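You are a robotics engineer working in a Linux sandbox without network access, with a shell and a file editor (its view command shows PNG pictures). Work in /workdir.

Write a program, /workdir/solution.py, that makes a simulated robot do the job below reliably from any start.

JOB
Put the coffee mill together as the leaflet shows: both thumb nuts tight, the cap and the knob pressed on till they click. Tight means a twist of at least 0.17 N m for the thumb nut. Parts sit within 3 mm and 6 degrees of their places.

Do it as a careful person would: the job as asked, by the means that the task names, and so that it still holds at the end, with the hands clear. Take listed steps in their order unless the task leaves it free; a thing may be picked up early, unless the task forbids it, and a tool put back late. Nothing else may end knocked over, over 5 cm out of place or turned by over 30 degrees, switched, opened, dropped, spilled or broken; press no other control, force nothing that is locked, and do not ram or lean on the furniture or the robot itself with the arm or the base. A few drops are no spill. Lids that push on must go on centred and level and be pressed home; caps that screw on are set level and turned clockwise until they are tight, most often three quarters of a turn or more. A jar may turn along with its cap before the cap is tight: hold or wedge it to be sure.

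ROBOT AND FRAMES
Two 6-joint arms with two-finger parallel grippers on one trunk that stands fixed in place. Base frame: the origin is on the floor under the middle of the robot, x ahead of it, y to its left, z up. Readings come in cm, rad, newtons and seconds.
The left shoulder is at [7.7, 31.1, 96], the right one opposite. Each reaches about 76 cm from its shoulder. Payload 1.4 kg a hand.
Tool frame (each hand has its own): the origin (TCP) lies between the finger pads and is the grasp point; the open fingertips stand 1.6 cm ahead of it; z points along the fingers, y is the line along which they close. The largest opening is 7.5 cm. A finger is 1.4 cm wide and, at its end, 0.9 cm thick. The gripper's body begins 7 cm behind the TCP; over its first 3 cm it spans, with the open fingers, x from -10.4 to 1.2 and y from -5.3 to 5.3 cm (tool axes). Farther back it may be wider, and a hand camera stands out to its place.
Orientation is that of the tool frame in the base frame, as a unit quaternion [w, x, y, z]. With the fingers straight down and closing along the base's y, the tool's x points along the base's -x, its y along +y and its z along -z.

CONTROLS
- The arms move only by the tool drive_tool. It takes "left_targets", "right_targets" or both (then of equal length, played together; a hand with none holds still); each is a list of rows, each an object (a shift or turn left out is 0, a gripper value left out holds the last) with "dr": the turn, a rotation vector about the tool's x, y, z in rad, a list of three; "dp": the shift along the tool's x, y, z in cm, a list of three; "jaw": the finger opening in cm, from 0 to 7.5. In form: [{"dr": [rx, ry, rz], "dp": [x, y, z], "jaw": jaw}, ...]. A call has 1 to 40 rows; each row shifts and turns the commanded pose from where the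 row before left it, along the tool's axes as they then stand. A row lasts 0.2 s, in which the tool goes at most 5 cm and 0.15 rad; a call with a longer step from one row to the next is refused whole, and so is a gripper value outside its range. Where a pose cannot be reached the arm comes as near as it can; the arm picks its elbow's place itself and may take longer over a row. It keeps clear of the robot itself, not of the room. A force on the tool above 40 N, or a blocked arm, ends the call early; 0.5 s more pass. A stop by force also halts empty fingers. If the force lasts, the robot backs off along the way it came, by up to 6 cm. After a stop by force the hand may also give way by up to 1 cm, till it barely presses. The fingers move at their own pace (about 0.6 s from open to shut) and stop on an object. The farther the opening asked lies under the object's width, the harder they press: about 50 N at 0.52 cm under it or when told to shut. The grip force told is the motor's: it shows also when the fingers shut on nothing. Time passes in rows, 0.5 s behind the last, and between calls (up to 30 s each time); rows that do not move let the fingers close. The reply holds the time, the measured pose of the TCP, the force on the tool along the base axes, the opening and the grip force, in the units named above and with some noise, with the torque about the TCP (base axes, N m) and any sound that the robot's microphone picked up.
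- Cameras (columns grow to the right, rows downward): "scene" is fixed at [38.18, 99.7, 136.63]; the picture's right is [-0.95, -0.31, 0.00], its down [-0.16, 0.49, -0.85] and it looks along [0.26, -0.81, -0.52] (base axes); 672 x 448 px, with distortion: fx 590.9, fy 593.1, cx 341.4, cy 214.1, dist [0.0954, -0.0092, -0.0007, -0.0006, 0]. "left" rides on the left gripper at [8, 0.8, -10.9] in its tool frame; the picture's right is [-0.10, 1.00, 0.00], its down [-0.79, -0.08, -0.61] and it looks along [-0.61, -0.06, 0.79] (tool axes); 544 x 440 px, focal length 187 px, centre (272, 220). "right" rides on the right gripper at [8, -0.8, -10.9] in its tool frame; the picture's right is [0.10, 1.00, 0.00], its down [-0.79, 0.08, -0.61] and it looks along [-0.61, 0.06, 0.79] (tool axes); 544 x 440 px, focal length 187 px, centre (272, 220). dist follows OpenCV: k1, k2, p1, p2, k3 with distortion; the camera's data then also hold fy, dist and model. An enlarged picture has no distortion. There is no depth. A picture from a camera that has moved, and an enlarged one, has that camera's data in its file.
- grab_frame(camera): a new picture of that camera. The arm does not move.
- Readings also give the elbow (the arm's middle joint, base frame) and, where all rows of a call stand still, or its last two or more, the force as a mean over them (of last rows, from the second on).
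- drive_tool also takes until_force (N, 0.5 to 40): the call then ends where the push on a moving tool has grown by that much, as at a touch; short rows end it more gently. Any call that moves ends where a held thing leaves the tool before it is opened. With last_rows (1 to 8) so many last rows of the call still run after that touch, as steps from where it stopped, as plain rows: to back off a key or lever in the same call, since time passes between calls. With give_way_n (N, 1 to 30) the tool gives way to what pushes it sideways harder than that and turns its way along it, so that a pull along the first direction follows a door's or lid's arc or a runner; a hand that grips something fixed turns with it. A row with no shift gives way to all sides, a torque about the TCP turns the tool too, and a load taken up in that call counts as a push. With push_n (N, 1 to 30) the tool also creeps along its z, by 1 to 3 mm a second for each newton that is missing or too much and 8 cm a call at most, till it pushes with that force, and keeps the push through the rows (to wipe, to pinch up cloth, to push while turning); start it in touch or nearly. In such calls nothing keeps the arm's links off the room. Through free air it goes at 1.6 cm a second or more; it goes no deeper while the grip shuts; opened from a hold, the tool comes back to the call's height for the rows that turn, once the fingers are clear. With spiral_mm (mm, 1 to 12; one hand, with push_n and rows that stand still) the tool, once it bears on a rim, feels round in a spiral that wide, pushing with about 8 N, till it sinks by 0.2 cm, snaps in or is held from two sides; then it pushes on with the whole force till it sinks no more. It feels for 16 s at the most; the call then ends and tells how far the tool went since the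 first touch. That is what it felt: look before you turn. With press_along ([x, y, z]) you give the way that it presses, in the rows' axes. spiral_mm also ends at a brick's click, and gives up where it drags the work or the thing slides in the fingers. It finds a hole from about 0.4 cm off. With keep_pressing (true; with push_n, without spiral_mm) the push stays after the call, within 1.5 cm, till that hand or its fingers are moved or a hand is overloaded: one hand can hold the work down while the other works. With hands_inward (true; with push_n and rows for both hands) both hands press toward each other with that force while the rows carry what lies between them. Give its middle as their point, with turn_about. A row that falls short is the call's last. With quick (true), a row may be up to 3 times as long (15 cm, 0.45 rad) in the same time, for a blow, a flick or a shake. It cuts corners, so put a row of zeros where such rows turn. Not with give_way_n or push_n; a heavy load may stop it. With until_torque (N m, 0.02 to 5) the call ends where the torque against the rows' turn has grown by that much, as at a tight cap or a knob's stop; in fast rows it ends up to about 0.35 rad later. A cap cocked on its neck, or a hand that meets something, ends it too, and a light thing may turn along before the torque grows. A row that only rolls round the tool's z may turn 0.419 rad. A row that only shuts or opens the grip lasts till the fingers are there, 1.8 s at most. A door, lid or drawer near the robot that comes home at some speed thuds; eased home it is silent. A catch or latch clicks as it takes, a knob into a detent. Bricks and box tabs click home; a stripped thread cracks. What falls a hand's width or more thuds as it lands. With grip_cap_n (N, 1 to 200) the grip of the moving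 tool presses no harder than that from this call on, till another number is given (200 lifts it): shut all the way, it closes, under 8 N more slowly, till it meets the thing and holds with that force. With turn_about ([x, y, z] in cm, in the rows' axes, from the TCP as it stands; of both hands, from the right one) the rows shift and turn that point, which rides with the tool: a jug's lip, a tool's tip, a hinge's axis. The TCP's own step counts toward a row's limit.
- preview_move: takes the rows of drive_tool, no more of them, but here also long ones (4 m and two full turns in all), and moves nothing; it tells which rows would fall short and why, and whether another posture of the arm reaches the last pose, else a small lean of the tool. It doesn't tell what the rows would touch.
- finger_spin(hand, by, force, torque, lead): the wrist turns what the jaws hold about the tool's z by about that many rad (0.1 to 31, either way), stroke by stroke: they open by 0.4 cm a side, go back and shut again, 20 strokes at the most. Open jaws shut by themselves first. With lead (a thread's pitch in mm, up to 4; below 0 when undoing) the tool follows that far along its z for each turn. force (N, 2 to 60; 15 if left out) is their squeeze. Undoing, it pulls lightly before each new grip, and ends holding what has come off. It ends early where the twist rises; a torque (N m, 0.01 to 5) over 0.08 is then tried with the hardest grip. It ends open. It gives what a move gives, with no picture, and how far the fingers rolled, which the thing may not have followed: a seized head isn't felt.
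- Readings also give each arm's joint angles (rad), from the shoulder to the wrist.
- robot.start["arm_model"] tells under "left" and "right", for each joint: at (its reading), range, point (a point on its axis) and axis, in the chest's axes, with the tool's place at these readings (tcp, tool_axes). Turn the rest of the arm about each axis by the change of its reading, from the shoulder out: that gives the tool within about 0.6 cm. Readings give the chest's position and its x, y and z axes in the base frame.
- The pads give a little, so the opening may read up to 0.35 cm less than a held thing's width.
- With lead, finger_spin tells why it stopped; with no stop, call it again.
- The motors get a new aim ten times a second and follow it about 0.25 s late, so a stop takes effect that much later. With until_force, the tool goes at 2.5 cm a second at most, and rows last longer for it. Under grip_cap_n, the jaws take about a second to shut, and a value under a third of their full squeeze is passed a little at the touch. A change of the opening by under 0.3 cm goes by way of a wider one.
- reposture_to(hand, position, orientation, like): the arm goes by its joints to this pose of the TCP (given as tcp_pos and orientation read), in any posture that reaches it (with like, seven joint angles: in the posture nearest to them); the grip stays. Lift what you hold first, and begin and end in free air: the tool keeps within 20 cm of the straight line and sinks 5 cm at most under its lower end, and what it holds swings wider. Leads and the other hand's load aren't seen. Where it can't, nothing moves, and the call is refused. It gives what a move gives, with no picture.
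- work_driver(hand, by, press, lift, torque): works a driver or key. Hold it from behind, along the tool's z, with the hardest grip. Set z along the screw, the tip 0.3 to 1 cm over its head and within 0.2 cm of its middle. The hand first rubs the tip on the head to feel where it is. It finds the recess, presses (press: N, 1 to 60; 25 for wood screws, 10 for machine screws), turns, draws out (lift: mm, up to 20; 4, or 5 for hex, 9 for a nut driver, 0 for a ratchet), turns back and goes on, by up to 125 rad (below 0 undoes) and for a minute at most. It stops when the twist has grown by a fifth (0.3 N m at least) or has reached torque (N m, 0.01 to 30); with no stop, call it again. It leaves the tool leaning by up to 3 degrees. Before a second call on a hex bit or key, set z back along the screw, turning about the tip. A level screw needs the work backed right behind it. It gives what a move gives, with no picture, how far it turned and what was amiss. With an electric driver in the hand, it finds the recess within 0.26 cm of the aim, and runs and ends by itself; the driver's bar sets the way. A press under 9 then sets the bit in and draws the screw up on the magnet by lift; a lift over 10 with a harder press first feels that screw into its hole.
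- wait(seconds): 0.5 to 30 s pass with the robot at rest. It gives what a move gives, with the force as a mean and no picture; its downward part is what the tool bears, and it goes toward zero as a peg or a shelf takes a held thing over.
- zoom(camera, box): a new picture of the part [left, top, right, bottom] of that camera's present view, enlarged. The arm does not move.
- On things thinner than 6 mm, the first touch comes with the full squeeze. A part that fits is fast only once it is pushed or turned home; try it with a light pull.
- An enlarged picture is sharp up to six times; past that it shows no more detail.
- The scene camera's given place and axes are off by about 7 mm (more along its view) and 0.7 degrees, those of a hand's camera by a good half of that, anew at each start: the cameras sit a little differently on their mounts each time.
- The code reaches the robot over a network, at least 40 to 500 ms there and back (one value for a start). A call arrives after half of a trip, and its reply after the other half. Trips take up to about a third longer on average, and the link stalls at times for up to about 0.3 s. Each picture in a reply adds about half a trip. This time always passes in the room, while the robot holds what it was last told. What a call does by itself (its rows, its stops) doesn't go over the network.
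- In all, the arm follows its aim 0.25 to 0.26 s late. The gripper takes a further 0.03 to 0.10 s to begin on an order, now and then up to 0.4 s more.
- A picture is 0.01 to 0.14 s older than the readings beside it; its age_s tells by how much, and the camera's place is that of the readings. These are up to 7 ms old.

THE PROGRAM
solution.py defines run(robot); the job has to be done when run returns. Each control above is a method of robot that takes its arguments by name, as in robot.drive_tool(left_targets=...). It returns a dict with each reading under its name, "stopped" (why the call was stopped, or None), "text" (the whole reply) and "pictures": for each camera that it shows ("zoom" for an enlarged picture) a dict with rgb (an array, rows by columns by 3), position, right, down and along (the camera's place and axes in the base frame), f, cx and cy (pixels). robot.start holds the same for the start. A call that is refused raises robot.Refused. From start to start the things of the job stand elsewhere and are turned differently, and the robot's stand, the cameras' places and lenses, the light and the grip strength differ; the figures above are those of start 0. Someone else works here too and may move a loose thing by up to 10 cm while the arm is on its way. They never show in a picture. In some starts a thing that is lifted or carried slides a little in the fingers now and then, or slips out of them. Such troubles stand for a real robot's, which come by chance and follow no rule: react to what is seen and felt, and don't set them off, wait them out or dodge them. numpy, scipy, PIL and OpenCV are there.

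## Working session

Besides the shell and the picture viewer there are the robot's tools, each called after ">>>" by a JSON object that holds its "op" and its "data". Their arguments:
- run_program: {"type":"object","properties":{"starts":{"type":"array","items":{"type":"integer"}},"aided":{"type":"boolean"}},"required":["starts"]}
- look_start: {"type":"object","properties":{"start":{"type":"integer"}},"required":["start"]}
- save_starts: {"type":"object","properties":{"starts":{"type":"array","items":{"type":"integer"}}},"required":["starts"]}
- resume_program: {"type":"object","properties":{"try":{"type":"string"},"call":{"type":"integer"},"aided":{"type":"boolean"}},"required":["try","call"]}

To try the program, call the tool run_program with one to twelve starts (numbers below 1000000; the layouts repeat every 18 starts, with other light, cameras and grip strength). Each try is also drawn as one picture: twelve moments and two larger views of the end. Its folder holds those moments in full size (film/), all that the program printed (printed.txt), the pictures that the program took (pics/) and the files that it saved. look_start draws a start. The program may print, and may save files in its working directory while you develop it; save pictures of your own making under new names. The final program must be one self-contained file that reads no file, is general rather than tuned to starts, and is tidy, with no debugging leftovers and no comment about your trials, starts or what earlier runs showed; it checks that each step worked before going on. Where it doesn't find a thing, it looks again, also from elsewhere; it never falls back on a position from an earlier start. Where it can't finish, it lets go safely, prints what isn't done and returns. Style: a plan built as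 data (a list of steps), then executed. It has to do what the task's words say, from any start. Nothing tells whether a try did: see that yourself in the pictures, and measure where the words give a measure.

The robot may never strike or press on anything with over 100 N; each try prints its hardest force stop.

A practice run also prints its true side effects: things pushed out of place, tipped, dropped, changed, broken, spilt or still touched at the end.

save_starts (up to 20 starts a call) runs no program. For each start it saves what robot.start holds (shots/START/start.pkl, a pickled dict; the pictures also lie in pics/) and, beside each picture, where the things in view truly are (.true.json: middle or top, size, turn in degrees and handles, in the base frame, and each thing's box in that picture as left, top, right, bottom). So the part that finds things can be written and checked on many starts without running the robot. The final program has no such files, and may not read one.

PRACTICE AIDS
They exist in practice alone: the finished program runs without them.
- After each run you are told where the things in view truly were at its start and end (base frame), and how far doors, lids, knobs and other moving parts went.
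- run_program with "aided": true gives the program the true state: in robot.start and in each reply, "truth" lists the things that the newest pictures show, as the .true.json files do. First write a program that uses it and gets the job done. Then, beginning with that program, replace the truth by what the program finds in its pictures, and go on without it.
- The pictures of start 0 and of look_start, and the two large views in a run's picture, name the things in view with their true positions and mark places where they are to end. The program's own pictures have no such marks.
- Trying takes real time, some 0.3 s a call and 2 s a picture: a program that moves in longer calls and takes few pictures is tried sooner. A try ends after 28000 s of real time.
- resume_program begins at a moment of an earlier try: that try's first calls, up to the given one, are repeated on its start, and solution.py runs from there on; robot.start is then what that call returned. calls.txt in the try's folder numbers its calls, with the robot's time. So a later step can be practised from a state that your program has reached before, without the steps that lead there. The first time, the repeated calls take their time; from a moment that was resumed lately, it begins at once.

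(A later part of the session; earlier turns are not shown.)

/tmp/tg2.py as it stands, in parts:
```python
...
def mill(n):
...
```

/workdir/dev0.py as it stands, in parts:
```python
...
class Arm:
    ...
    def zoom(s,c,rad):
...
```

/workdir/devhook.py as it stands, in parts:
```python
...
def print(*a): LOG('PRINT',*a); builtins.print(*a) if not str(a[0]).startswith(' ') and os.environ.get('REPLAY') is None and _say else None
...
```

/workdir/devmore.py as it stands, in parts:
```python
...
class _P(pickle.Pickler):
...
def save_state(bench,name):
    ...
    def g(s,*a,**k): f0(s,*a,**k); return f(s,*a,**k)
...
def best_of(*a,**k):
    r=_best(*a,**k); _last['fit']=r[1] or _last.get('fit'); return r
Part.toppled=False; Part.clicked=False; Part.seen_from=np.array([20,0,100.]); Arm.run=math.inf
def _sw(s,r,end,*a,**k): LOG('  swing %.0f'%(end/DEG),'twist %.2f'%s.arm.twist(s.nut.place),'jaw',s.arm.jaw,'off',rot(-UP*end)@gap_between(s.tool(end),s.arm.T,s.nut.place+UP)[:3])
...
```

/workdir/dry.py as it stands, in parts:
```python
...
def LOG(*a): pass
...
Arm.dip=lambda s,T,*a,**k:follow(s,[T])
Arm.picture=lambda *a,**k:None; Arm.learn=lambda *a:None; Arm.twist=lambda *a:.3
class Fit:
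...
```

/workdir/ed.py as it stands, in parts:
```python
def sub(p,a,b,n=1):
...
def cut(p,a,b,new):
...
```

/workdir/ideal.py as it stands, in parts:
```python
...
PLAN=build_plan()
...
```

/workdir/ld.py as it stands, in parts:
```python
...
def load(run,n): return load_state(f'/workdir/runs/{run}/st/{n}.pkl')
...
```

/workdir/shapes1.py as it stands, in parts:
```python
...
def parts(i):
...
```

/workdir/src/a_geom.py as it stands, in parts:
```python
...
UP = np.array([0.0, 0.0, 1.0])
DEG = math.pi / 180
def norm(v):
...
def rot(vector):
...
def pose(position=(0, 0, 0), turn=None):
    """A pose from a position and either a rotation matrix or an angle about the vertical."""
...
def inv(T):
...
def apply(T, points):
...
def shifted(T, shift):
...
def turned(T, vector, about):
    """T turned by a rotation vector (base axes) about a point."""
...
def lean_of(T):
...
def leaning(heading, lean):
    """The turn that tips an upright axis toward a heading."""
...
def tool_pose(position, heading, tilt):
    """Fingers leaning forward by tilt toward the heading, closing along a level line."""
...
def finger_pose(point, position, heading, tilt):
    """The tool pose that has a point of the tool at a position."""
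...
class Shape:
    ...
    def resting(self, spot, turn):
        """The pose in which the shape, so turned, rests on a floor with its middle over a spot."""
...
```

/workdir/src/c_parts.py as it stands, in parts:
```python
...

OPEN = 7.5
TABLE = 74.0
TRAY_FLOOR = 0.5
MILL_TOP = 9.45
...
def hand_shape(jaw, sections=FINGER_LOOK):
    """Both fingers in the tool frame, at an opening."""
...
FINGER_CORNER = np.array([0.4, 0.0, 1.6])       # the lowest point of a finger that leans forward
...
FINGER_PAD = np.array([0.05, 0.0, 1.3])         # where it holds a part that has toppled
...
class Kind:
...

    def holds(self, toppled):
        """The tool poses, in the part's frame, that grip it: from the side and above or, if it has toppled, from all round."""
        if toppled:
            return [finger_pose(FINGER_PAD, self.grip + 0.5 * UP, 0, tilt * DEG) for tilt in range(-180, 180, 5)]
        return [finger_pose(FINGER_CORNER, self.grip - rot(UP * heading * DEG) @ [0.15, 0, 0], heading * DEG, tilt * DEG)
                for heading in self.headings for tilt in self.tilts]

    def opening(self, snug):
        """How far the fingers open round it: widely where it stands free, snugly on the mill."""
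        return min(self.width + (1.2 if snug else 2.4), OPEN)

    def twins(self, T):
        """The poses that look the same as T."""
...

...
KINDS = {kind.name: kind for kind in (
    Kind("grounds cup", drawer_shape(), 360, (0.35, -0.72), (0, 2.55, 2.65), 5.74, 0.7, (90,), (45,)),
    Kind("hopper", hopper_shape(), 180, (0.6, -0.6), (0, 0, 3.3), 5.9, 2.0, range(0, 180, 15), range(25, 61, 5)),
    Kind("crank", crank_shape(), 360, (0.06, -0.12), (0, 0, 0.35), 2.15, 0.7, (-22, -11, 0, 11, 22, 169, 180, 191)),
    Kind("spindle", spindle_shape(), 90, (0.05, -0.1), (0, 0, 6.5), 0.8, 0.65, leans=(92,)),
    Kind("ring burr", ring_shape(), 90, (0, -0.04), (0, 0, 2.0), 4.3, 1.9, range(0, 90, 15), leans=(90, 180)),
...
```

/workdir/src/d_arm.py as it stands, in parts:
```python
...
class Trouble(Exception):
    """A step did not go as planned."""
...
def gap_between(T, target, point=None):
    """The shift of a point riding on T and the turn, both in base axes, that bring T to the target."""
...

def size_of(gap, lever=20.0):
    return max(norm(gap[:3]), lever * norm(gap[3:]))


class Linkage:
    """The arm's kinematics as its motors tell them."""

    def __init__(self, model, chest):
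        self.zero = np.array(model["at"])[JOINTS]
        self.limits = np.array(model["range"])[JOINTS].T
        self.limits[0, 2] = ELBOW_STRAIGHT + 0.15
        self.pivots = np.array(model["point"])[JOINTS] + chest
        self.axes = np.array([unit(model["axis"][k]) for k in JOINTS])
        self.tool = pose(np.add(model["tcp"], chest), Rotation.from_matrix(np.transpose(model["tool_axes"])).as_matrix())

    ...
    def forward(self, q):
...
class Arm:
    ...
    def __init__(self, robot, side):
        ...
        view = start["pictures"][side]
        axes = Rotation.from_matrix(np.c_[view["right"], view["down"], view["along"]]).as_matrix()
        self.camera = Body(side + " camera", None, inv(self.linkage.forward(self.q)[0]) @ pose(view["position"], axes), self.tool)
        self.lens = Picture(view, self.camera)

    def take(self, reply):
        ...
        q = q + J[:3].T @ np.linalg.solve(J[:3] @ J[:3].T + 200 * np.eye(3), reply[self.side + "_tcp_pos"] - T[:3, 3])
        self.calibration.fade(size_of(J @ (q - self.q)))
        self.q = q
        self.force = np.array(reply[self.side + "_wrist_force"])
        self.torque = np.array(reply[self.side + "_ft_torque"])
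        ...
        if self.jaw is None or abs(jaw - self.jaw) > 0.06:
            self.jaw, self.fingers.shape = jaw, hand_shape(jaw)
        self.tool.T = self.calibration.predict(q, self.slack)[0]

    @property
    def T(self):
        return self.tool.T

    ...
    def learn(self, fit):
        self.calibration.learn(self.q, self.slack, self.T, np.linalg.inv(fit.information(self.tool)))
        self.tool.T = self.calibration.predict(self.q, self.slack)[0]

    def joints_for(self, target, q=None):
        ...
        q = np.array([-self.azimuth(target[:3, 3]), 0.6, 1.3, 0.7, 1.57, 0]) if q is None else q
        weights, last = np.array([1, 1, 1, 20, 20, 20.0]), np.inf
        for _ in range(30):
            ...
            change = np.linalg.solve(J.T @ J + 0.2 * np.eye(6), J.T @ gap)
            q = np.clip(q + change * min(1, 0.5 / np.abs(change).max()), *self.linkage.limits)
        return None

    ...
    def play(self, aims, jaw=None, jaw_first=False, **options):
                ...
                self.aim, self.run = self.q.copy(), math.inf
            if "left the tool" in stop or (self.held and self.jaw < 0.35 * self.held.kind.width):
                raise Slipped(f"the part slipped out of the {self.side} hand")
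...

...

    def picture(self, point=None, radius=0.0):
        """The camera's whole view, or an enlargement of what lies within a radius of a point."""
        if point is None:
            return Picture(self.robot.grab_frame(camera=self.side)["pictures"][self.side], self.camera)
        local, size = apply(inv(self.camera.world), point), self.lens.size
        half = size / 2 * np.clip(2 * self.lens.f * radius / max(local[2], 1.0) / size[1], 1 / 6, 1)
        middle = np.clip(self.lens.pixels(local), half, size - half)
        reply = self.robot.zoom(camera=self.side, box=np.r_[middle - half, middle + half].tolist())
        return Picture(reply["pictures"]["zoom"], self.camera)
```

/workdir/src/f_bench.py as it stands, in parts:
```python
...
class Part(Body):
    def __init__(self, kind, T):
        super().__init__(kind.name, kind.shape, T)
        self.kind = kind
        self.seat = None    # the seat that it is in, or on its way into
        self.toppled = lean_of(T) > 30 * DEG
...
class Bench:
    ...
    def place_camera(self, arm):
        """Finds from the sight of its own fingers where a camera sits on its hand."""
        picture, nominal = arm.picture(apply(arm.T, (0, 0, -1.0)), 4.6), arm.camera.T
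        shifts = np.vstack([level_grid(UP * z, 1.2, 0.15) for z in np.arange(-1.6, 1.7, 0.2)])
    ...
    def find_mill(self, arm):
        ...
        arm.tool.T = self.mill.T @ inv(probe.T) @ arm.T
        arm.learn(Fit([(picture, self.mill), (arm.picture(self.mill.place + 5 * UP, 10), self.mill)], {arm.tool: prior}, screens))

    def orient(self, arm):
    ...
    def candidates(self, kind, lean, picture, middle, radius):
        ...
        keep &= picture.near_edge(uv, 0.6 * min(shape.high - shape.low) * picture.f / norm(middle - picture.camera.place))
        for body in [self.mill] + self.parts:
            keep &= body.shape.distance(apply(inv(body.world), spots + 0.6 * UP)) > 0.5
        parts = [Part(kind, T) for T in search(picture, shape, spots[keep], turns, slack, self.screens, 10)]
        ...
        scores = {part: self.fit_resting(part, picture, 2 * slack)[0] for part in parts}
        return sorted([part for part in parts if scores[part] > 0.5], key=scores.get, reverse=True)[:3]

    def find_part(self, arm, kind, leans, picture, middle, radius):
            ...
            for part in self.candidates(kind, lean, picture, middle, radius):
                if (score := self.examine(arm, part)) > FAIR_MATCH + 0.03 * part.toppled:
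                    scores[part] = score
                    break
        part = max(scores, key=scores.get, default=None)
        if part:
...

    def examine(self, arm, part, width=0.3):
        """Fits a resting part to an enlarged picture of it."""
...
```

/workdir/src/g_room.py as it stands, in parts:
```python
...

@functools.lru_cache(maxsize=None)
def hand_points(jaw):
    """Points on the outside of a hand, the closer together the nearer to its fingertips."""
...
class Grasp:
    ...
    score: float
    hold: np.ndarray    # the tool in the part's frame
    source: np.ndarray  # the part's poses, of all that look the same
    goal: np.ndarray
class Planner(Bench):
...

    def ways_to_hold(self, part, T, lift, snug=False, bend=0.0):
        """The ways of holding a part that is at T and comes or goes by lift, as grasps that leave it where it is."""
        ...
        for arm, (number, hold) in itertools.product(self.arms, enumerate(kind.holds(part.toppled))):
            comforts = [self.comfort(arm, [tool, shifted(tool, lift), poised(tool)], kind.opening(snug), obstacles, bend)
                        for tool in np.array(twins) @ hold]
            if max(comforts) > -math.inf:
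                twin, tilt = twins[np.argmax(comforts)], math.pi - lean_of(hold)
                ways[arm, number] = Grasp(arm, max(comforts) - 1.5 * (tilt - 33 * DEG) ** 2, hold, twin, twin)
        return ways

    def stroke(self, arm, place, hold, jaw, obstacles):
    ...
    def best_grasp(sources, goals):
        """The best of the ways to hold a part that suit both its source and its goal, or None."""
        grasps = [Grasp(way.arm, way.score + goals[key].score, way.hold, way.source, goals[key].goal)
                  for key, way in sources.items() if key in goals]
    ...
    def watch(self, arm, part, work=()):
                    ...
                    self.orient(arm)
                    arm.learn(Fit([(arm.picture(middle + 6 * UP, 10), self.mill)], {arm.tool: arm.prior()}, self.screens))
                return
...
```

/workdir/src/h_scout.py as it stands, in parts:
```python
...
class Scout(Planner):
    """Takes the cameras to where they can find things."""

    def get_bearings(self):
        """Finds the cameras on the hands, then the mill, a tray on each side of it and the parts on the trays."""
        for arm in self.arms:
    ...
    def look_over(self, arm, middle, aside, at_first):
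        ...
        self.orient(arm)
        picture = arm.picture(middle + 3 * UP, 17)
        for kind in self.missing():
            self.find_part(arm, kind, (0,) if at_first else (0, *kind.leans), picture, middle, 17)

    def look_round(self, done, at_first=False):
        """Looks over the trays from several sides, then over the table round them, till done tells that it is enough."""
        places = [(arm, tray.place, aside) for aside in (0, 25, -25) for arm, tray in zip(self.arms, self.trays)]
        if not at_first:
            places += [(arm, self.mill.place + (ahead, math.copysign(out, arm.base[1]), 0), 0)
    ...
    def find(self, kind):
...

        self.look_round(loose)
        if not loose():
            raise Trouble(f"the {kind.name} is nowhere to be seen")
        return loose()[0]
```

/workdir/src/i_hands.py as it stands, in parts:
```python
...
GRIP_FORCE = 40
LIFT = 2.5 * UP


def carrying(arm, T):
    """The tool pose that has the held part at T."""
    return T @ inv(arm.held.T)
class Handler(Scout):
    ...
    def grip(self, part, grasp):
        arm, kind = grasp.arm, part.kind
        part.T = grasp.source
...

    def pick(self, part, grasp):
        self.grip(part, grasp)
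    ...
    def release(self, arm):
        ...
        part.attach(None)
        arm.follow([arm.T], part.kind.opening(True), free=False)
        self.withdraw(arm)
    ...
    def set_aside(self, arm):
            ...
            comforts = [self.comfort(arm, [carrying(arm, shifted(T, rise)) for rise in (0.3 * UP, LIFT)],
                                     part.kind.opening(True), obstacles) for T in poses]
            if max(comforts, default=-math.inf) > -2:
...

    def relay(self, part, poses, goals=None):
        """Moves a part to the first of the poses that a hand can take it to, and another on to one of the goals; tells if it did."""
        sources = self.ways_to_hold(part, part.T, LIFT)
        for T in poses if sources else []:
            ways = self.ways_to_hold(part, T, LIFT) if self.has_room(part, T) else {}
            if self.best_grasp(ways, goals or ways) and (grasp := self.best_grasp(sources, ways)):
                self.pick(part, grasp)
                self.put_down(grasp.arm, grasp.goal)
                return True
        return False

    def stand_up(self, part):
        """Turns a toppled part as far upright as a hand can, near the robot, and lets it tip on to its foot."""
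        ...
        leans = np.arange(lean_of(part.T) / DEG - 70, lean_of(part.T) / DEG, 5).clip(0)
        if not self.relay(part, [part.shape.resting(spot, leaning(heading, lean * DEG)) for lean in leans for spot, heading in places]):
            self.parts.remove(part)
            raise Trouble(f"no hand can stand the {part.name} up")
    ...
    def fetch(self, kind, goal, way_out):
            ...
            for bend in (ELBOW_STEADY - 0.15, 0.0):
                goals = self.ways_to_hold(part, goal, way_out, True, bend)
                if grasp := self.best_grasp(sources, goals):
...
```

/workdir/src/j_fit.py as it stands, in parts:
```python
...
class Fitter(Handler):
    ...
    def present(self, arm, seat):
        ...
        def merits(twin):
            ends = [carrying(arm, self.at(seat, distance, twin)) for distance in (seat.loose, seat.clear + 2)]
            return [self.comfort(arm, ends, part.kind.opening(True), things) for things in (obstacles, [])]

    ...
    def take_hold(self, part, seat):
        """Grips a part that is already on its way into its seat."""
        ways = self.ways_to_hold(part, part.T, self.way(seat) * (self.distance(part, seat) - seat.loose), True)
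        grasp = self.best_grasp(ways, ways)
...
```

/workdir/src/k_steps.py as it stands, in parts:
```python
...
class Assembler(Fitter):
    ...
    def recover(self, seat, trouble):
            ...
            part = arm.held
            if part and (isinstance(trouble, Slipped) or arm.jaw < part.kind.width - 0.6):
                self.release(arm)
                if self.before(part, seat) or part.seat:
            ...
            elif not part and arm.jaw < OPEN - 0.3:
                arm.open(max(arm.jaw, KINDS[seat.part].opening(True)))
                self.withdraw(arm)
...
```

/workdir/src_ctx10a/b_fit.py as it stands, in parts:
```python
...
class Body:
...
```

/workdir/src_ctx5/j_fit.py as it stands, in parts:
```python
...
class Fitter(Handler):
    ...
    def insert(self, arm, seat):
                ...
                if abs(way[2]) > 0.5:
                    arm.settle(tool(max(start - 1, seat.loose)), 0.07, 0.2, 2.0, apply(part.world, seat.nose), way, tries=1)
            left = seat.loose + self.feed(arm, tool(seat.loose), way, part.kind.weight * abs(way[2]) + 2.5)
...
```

```bash
cd /workdir && python - <<'E'
exec(open('ed.py').read())
# 1. creep
sub('d_arm.py','''def size_of(gap, lever=20.0):
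    return max(norm(gap[:3]), lever * norm(gap[3:]))
''','''def size_of(gap, lever=20.0):
    return max(norm(gap[:3]), lever * norm(gap[3:]))


def camera_pose(view):
    return pose(view["position"], Rotation.from_matrix(np.c_[view["right"], view["down"], view["along"]]).as_matrix())


def joint_change(J, gap):
    """The small change of the joint angles that closes a gap at the tool."""
    weights = np.array([1, 1, 1, 20, 20, 20.0])
    J = weights[:, None] * J
    return np.linalg.solve(J.T @ J + 0.2 * np.eye(6), J.T @ (weights * gap))
''')
sub('d_arm.py','''        axes = Rotation.from_matrix(np.c_[view["right"], view["down"], view["along"]]).as_matrix()
        self.camera = Body(side + " camera", None, inv(self.linkage.forward(self.q)[0]) @ pose(view["position"], axes), self.tool)
''','''        self.mount = inv(self.linkage.forward(self.q)[0]) @ camera_pose(view)
        self.camera = Body(side + " camera", None, self.mount, self.tool)
''')
sub('d_arm.py','''        self.calibration.fade(size_of(J @ (q - self.q)))
        self.q = q
        self.force =''','''        self.calibration.fade(size_of(J @ (q - self.q)))
        self.note(q)
        self.force =''')
sub('d_arm.py','''            self.jaw, self.fingers.shape = jaw, hand_shape(jaw)
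        self.tool.T = self.calibration.predict(q, self.slack)[0]
''','''            self.jaw, self.fingers.shape = jaw, hand_shape(jaw)

    def note(self, q):
        self.q = q
        self.tool.T = self.calibration.predict(q, self.slack)[0]
''')
sub('d_arm.py','''np.linalg.inv(fit.information(self.tool)))
        self.tool.T = self.calibration.predict(self.q, self.slack)[0]
''','''np.linalg.inv(fit.information(self.tool)))
        self.note(self.q)
''')
cut('d_arm.py','        weights, last = np.array([1, 1, 1, 20, 20, 20.0]), np.inf','            q = np.clip(q + change','''        last = np.inf
        for _ in range(30):
            T, J = self.calibration.predict(q)
            gap = gap_between(T, target)
            size = math.hypot(norm(gap[:3]), 20 * norm(gap[3:]))
            if size < 0.005:
                return q
            if size > 0.995 * last:
                break
            last, change = size, joint_change(J, gap)
''')
cut('d_arm.py','    def picture(self',None,'''    def picture(self, point=None, radius=0.0):
        """The camera's whole view, or an enlargement of what lies within a radius of a point. Notes how far the arm has crept."""
        if point is None:
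            view = self.robot.grab_frame(camera=self.side)["pictures"][self.side]
        else:
            local, size = apply(inv(self.camera.world), point), self.lens.size
            half = size / 2 * np.clip(2 * self.lens.f * radius / max(local[2], 1.0) / size[1], 1 / 6, 1)
            middle = np.clip(self.lens.pixels(local), half, size - half)
            view = self.robot.zoom(camera=self.side, box=np.r_[middle - half, middle + half].tolist())["pictures"]["zoom"]
        T, J = self.linkage.forward(self.q)
        self.note(self.q + joint_change(J, gap_between(T, camera_pose(view) @ inv(self.mount))))
        return Picture(view, self.camera)
''')
sub('f_bench.py','''picture, nominal = arm.picture(apply(arm.T, (0, 0, -1.0)), 4.6), arm.camera.T''','''picture, nominal = arm.picture(apply(arm.T, (0, 0, -1.0)), 4.6), arm.mount''')
sub('f_bench.py','''        arm.learn(Fit([(picture, self.mill), (arm.picture(self.mill.place + 5 * UP, 10), self.mill)], {arm.tool: prior}, screens))
''','''        arm.learn(Fit([(picture, self.mill)], {arm.tool: prior}, screens))
        self.focus_on_mill(arm)

    def focus_on_mill(self, arm):
        arm.learn(Fit([(arm.picture(self.mill.place + 6 * UP, 10), self.mill)], {arm.tool: arm.prior()}, self.screens))
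''')
sub('g_room.py','''arm.learn(Fit([(arm.picture(middle + 6 * UP, 10), self.mill)], {arm.tool: arm.prior()}, self.screens))''','self.focus_on_mill(arm)')
sub('h_scout.py','''        picture = arm.picture(middle + 3 * UP, 17)
''','''        picture = arm.picture(middle + 3 * UP, 17)
        picture.camera = Body("camera", None, arm.camera.world)
''')
# 3. stands and overlaps
sub('f_bench.py','''        for body in [self.mill] + self.parts:
            keep &=''','''        others = [body for body in self.solids if body.name != kind.name + " stand"]
        for body in others:
            keep &=''')
sub('f_bench.py','''        return sorted([part for part in parts if scores[part] > 0.5], key=scores.get, reverse=True)[:3]
''','''        parts = [part for part in parts if scores[part] > 0.5
                 and all(body.shape.distance(apply(inv(body.world) @ part.T, [shape.middle])) > 0.1 for body in others)]
        return sorted(parts, key=scores.get, reverse=True)[:3]
''')
sub('f_bench.py','''                if (score := self.examine(arm, part)) > FAIR_MATCH + 0.03 * part.toppled:
                    scores[part] = score
                    break
''','''                if (score := self.examine(arm, part, 0.3, range(0, 360, 30) if lean % 180 else (0,))) > FAIR_MATCH:
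                    scores[part] = score - 0.08 * part.toppled
                    break
''')
cut('f_bench.py','    def examine(self',None,'''    def examine(self, arm, part, width, angles=(0,)):
        """Fits a resting part to an enlarged picture of it, trying it turned by each of the angles (degrees)."""
        first, middle = part.T, apply(part.T, part.shape.middle)
        picture = arm.picture(middle, part.shape.reach + 0.6)
        if part.name in ("spindle", "cone burr") and not part.toppled:
            angles = 0, 30, -30
        starts = [turned(first, angle * DEG * UP, middle) for angle in angles]
        score, _ = best_of(part, starts, lambda: self.fit_resting(part, picture, width))
        part.T = min(part.kind.twins(part.T), key=lambda twin: norm(gap_between(first, twin)[3:]))
        return score
''')
# 5. views in turn
sub('h_scout.py','''    """Takes the cameras to where they can find things."""
''','''    """Takes the cameras to where they can find things."""

    asides = 0, 25, -25     # degrees; each search begins from another of these sides
''')
sub('h_scout.py','''for aside in (0, 25, -25) for arm, tray in zip(self.arms, self.trays)]
''','''for aside in self.asides for arm, tray in zip(self.arms, self.trays)]
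        self.asides = self.asides[1:] + self.asides[:1]
''')
sub('h_scout.py','''        self.look_round(loose)
        if not loose():
''','''        if not loose():
            self.look_round(loose)
        if not loose():
''')
# 6. holds by the ends
cut('c_parts.py','    def holds(self','    def twins(','''    def holds(self, toppled):
        """The tool poses, in the part's frame, that grip it: from the side and above or, if it has toppled, from all round."""
        if not toppled:
            return [finger_pose(FINGER_CORNER, self.grip - rot(UP * heading * DEG) @ [0.15, 0, 0], heading * DEG, tilt * DEG)
                    for heading in self.headings for tilt in self.tilts]
        by_the_ends = [pose(self.shape.middle, rot(UP * angle * DEG) @ rot([math.pi / 2, 0, 0])) @ pose(-FINGER_PAD) for angle in (0, 5, 10)]
        return [finger_pose(FINGER_PAD, self.grip + 0.5 * UP, 0, tilt * DEG) for tilt in range(-180, 180, 5)] + by_the_ends * (not self.period)

    def width_in(self, hold):
        return self.shape.high[2] if abs(hold[2, 1]) > 0.5 else self.width

''')
sub('c_parts.py','''OPEN = 7.5
''','''OPEN = 7.5
WIDE, SNUG = 2.4, 1.2   # by how much the fingers open round a part: where it stands free, and where room is short
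''')
sub('f_bench.py','''        self.kind = kind
''','''        self.kind, self.width = kind, kind.width
''')
sub('g_room.py','''    hold: np.ndarray    # the tool in the part's frame
''','''    jaw: float          # the opening with which the fingers come
    hold: np.ndarray    # the tool in the part's frame
''')
sub('g_room.py','''lift, snug=False, bend=0.0):''','''lift, spare=SNUG, bend=0.0):''')
sub('g_room.py','''            comforts = [self.comfort(arm, [tool, shifted(tool, lift), poised(tool)], kind.opening(snug), obstacles, bend)
                        for tool in np.array(twins) @ hold]
''','''            jaw = min(kind.width_in(hold) + spare, OPEN)
            comforts = [self.comfort(arm, [tool, shifted(tool, lift), poised(tool)], jaw, obstacles, bend)
                        for tool in np.array(twins) @ hold]
''')
sub('g_room.py','''** 2, hold, twin, twin)
        return ways
''','''** 2, jaw, hold, twin, twin)
        return ways

    def ways_to_lift(self, part, T):
        return not part.toppled and self.ways_to_hold(part, T, LIFT, WIDE) or self.ways_to_hold(part, T, LIFT)
''')
sub('g_room.py','goals[key].score, way.hold,','goals[key].score, way.jaw, way.hold,')
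sub('g_room.py','''@functools.lru_cache(maxsize=None)
def hand_points''','''LIFT = 2.5 * UP


@functools.lru_cache(maxsize=None)
def hand_points''')
sub('i_hands.py','LIFT = 2.5 * UP\n','')
cut('i_hands.py','        arm, kind = grasp.arm, part.kind','    def pick(','''        arm, part.T, part.width = grasp.arm, grasp.source, part.kind.width_in(grasp.hold)
        self.reach_for(arm, part, grasp.hold, grasp.jaw)
        if not -0.6 < arm.shut(GRIP_FORCE) - part.width < 0.35:
            arm.open(grasp.jaw)
            self.withdraw(arm)
            raise Trouble(f"the fingers did not get hold of the {part.name}")
        part.attach(arm.tool)
        arm.held = part
        part.T = shifted(part.T, (0, -apply(part.T @ grasp.hold, FINGER_PAD)[1], 0))

''')
sub('i_hands.py','arm.follow([arm.T], part.kind.opening(True), free=False)','arm.follow([arm.T], part.width + SNUG, free=False)')
sub('i_hands.py','''                                     part.kind.opening(True), obstacles) for T in poses]''','''                                     part.width + SNUG, obstacles) for T in poses]''')
sub('i_hands.py','''        sources = self.ways_to_hold(part, part.T, LIFT)
        for T in poses if sources else []:
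            ways = self.ways_to_hold(part, T, LIFT) if''','''        sources = self.ways_to_lift(part, part.T)
        for T in poses if sources else []:
            ways = self.ways_to_lift(part, T) if''')
sub('i_hands.py','''        if not self.relay(part, [part.shape.resting(spot, leaning(heading, lean * DEG)) for lean in leans for spot, heading in places]):
''','''        poses = [part.shape.resting(spot, leaning(heading, lean * DEG)) for lean in leans for spot, heading in places]
        if not self.relay(part, poses + self.waystations(part)):
''')
sub('i_hands.py','''            sources = self.ways_to_hold(part, part.T, LIFT)
            for bend''','''            sources = self.ways_to_lift(part, part.T)
            for bend''')
sub('i_hands.py','way_out, True, bend)','way_out, SNUG, bend)')
sub('j_fit.py','part.kind.opening(True), things)','part.width + SNUG, things)')
sub('j_fit.py','seat.loose), True)','seat.loose))')
sub('k_steps.py','arm.jaw < part.kind.width - 0.6):\n                self.release','arm.jaw < part.width - 0.6):\n                self.release')
sub('k_steps.py','KINDS[seat.part].opening(True)','KINDS[seat.part].width + SNUG')
sub('d_arm.py','0.35 * self.held.kind.width','0.35 * self.held.width')
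E
grep -n "opening" src/*.py; grep -n "examine(" src/*.py; sed -i 's/^Part.toppled=False;/Part.width=property(lambda s:s.__dict__.get("width",s.kind.width),lambda s,v:s.__dict__.__setitem__("width",v)); Part.toppled=False;/' devmore.py
cat > /tmp/a.py <<'E'
exec(open('/workdir/ld.py').read())
for run_,n in (('028_start5',120),('028_start4',102),('028_start0',164)):
    b=load(run_,n); part=[p for p in b.parts if p.toppled][-1]; t=time.process_time()
    w=b.ways_to_lift(part,part.T); builtins.print(part.name,[(a.side,k,round(g.score,1)) for (a,k),g in w.items()],time.process_time()-t)
    def pick(part,g): builtins.print('pick',g.arm.side,g.score,g.jaw,'goal',g.goal[:3,3],lean_of(g.goal)/DEG,'tilts',180-lean_of(g.source@g.hold)/DEG,180-lean_of(g.goal@g.hold)/DEG,time.process_time()-t)
    b.pick=pick; b.put_down=lambda *a:None
    try: b.stand_up(part)
    except Trouble as e: builtins.print(e,time.process_time()-t)
E
OMP_NUM_THREADS=1 python /tmp/a.py
```

```text
src/c_parts.py:77:    """Both fingers in the tool frame, at an opening."""
src/d_arm.py:236:        """Gives the motors these joint aims, one a row, and the fingers an opening: meanwhile, or first."""
src/g_room.py:54:    jaw: float          # the opening with which the fingers come
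src/k_steps.py:6:TURNING_JAW = 3.15      # the opening with which the fingers swing back round a nut
src/f_bench.py:168:                if (score := self.examine(arm, part, 0.3, range(0, 360, 30) if lean % 180 else (0,))) > FAIR_MATCH:
src/f_bench.py:183:    def examine(self, arm, part, width, angles=(0,)):
src/i_hands.py:23:            if self.examine(arm, part, 0.6) > (GOOD_MATCH - 0.05 if depth else 0.5):
src/i_hands.py:108:        if part.toppled or self.examine(arm, part, 0.5) < 0.5:
spindle cap [] 0.6185831600000001
no hand can stand the spindle cap up 1.3218488400000004
spindle cap [('right', 19, np.float64(-1.9)), ('right', 20, np.float64(-0.9)), ('right', 21, np.float64(-0.5)), ('right', 22, np.float64(-0.7)), ('right', 23, np.float64(-1.1)), ('right', 24, np.float64(-3.2))] 0.8040230070000001
pick right -3.0529096474603046 3.0 goal [39.06 -7.1  75.19] 50.36592089806692 tilts 30.366314653294978 9.634079101933025 306.397920888
crank knob [('right', 23, np.float64(-1.3)), ('right', 24, np.float64(0.2)), ('right', 25, np.float64(0.7)), ('right', 26, np.float64(0.7)), ('right', 27, np.float64(-0.6))] 1.4700560220000511
pick right -2.8013436589375766 4.0 goal [ 41.86 -10.04  74.92] 24.708449163674025 tilts 44.70997637533034 20.291550836325996 90.10398556500002
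```

```bash
cd /workdir && python - <<'E'
exec(open('ed.py').read())
sub('g_room.py','''lift, spare=SNUG, bend=0.0):''','''lift, spare=SNUG, bend=0.0, among=None):''')
sub('g_room.py','''            jaw = min(kind.width_in(hold) + spare, OPEN)
''','''            if among is not None and (arm, number) not in among:
                continue
            jaw = min(kind.width_in(hold) + spare, OPEN)
''')
sub('g_room.py','''    def ways_to_lift(self, part, T):
        return not part.toppled and self.ways_to_hold(part, T, LIFT, WIDE) or self.ways_to_hold(part, T, LIFT)
''','''    def ways_to_lift(self, part, T, among=None):
        roomy = {} if part.toppled else self.ways_to_hold(part, T, LIFT, WIDE, among=among)
        return roomy or self.ways_to_hold(part, T, LIFT, among=among)
''')
cut('i_hands.py','    def relay(','    def stand_up(','''    def relay(self, part, poses, goals=None):
        """Moves a part to the first of the poses that a hand can take it to, and another on to one of the goals; tells if it did."""
        sources = self.ways_to_lift(part, part.T)
        for T in poses:
            grasp = self.has_room(part, T) and self.best_grasp(sources, self.ways_to_lift(part, T, sources))
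            if grasp and (goals is None or self.ways_to_lift(part, T, goals)):
                self.pick(part, grasp)
                self.put_down(grasp.arm, grasp.goal)
                return True
        return False

''')
E
OMP_NUM_THREADS=1 python /tmp/a.py
cat > exp/top1.py <<'E'
def run(robot):
    bench=Assembler(robot); bench.get_bearings()
    n=int(abs(robot.start['left_tcp_pos'][2]*100+robot.start['right_tcp_pos'][2]*100))
    names=['thumb nut','spindle cap','crank knob','coil spring','cone burr','ring burr','spindle']
    rng=np.random.default_rng(n); chosen=[str(x) for x in rng.permutation(names[:5])[:2]]+(['spindle'] if rng.random()<.6 else [])
    print('chosen '+str(chosen))
    def drop(name):
        kind=KINDS[name]; part=bench.find(kind); ways=bench.ways_to_lift(part,part.T)
        g=max(ways.values(),key=lambda g:g.score+5*(math.pi-lean_of(g.hold))); bench.pick(part,g); arm=g.arm
        spots=bench.free_spots(part,[arm])
        for k in range(100):
            spot=spots[int(rng.integers(0,min(len(spots),6)))]
            T=tool_pose(spot+(7+5*(name=='spindle'))*UP,arm.azimuth(spot)+rng.uniform(-.6,.6),(-15+k//4)*DEG)
            qs=[arm.joints_for(T),arm.joints_for(shifted(T,4*UP))]
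            if all(q is not None and arm.linkage.ease(q)>.1 for q in qs): break
        bench.travel(arm,T); LOG('DROP',name,spot,lean_of(part.world)/DEG)
        arm.held=None; part.attach(None); bench.parts.remove(part); arm.open(); arm.move(shifted(arm.T,4*UP))
    for name in chosen:
        kind=KINDS[name]
        try:
            try: drop(name)
            except Trouble as e: print(str(e)); bench.recover(PLAN[7][1],e); drop(name)
            if name=='thumb nut':
                for p in [p for p in bench.parts if p.kind is kind]: p.seat=PLAN[7][1]
            if name=='spindle':
                save_state(bench,name); execute(bench,[PLAN[2]]); print('spindle '+str(bench.part_in(PLAN[2][1]) is not None)); continue
            for k in range(5):
                part=bench.find(kind); print(f'{name} {part.place.round(1)} {lean_of(part.T)/DEG:.0f}')
                if not part.toppled: break
                save_state(bench,name)
                try: bench.stand_up(part)
                except Trouble as e:
                    print(str(e)); bench.recover(PLAN[7][1],e)
                    if 'no hand' in str(e): break
        except Exception as e:
            LOG(traceback.format_exc()); print(f'{name}: {e!r}'[:150])
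            with contextlib.suppress(Exception): bench.recover(PLAN[7][1],e)
E
python build.py dev /workdir/exp/top1.py; sed -i 's/Arm.picture=lambda \*a,\*\*k:None;/Arm.picture=lambda *a,**k:None; Bench.focus_on_mill=lambda *a:None;/' dry.py; export OMP_NUM_THREADS=1;  (timeout 500 python dry.py 1 & MOVE=3 timeout 500 python dry.py 12; wait)
```

```text
spindle cap [] 0.648025348
no hand can stand the spindle cap up 4.1169336549999995
spindle cap [('right', 19, np.float64(-1.9)), ('right', 20, np.float64(-0.9)), ('right', 21, np.float64(-0.5)), ('right', 22, np.float64(-0.7)), ('right', 23, np.float64(-1.1)), ('right', 24, np.float64(-3.2))] 0.7166416590000004
pick right -3.0529096474603046 3.0 goal [39.06 -7.1  75.19] 50.36592089806692 tilts 30.366314653294978 9.634079101933025 13.068280905
crank knob [('right', 23, np.float64(-1.3)), ('right', 24, np.float64(0.2)), ('right', 25, np.float64(0.7)), ('right', 26, np.float64(0.7)), ('right', 27, np.float64(-0.6))] 1.2594078360000012
pick right -2.8013436589375766 4.0 goal [ 41.86 -10.04  74.92] 24.708449163674025 tilts 44.70997637533034 20.291550836325996 6.533046972000001
1 ok rows 1276 gap 8.7 cpu 99 ds cup:l45(2.1) pindle:l35(2.6) e burr:l40(2.5) g burr:l40(1.5) spring:l30(1.4) hopper:l60(1.1) mb nut:l45(1.5) [l76] mb nut:l50(0.1) w47 [r58]  cover:l35(2.3) g ring:l50(-0.7) crank:l35(1.1) le cap:l50(0.8) k knob:r50(2.4)
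12 ok rows 1325 gap 8.0 cpu 104 * ds cup:l45(1.9) pindle:l35(2.5) e burr:l40(2.5) g burr:l40(1.4) * spring:l25(1.4) hopper:l55(2.0) * mb nut:l40(1.7) [l84] mb nut:l25(1.5) [r52] *  cover:l40(2.0) * g ring:l50(-0.1) crank:l30(1.2) * le cap:l50(-0.6) k knob:r50(2.4)
```

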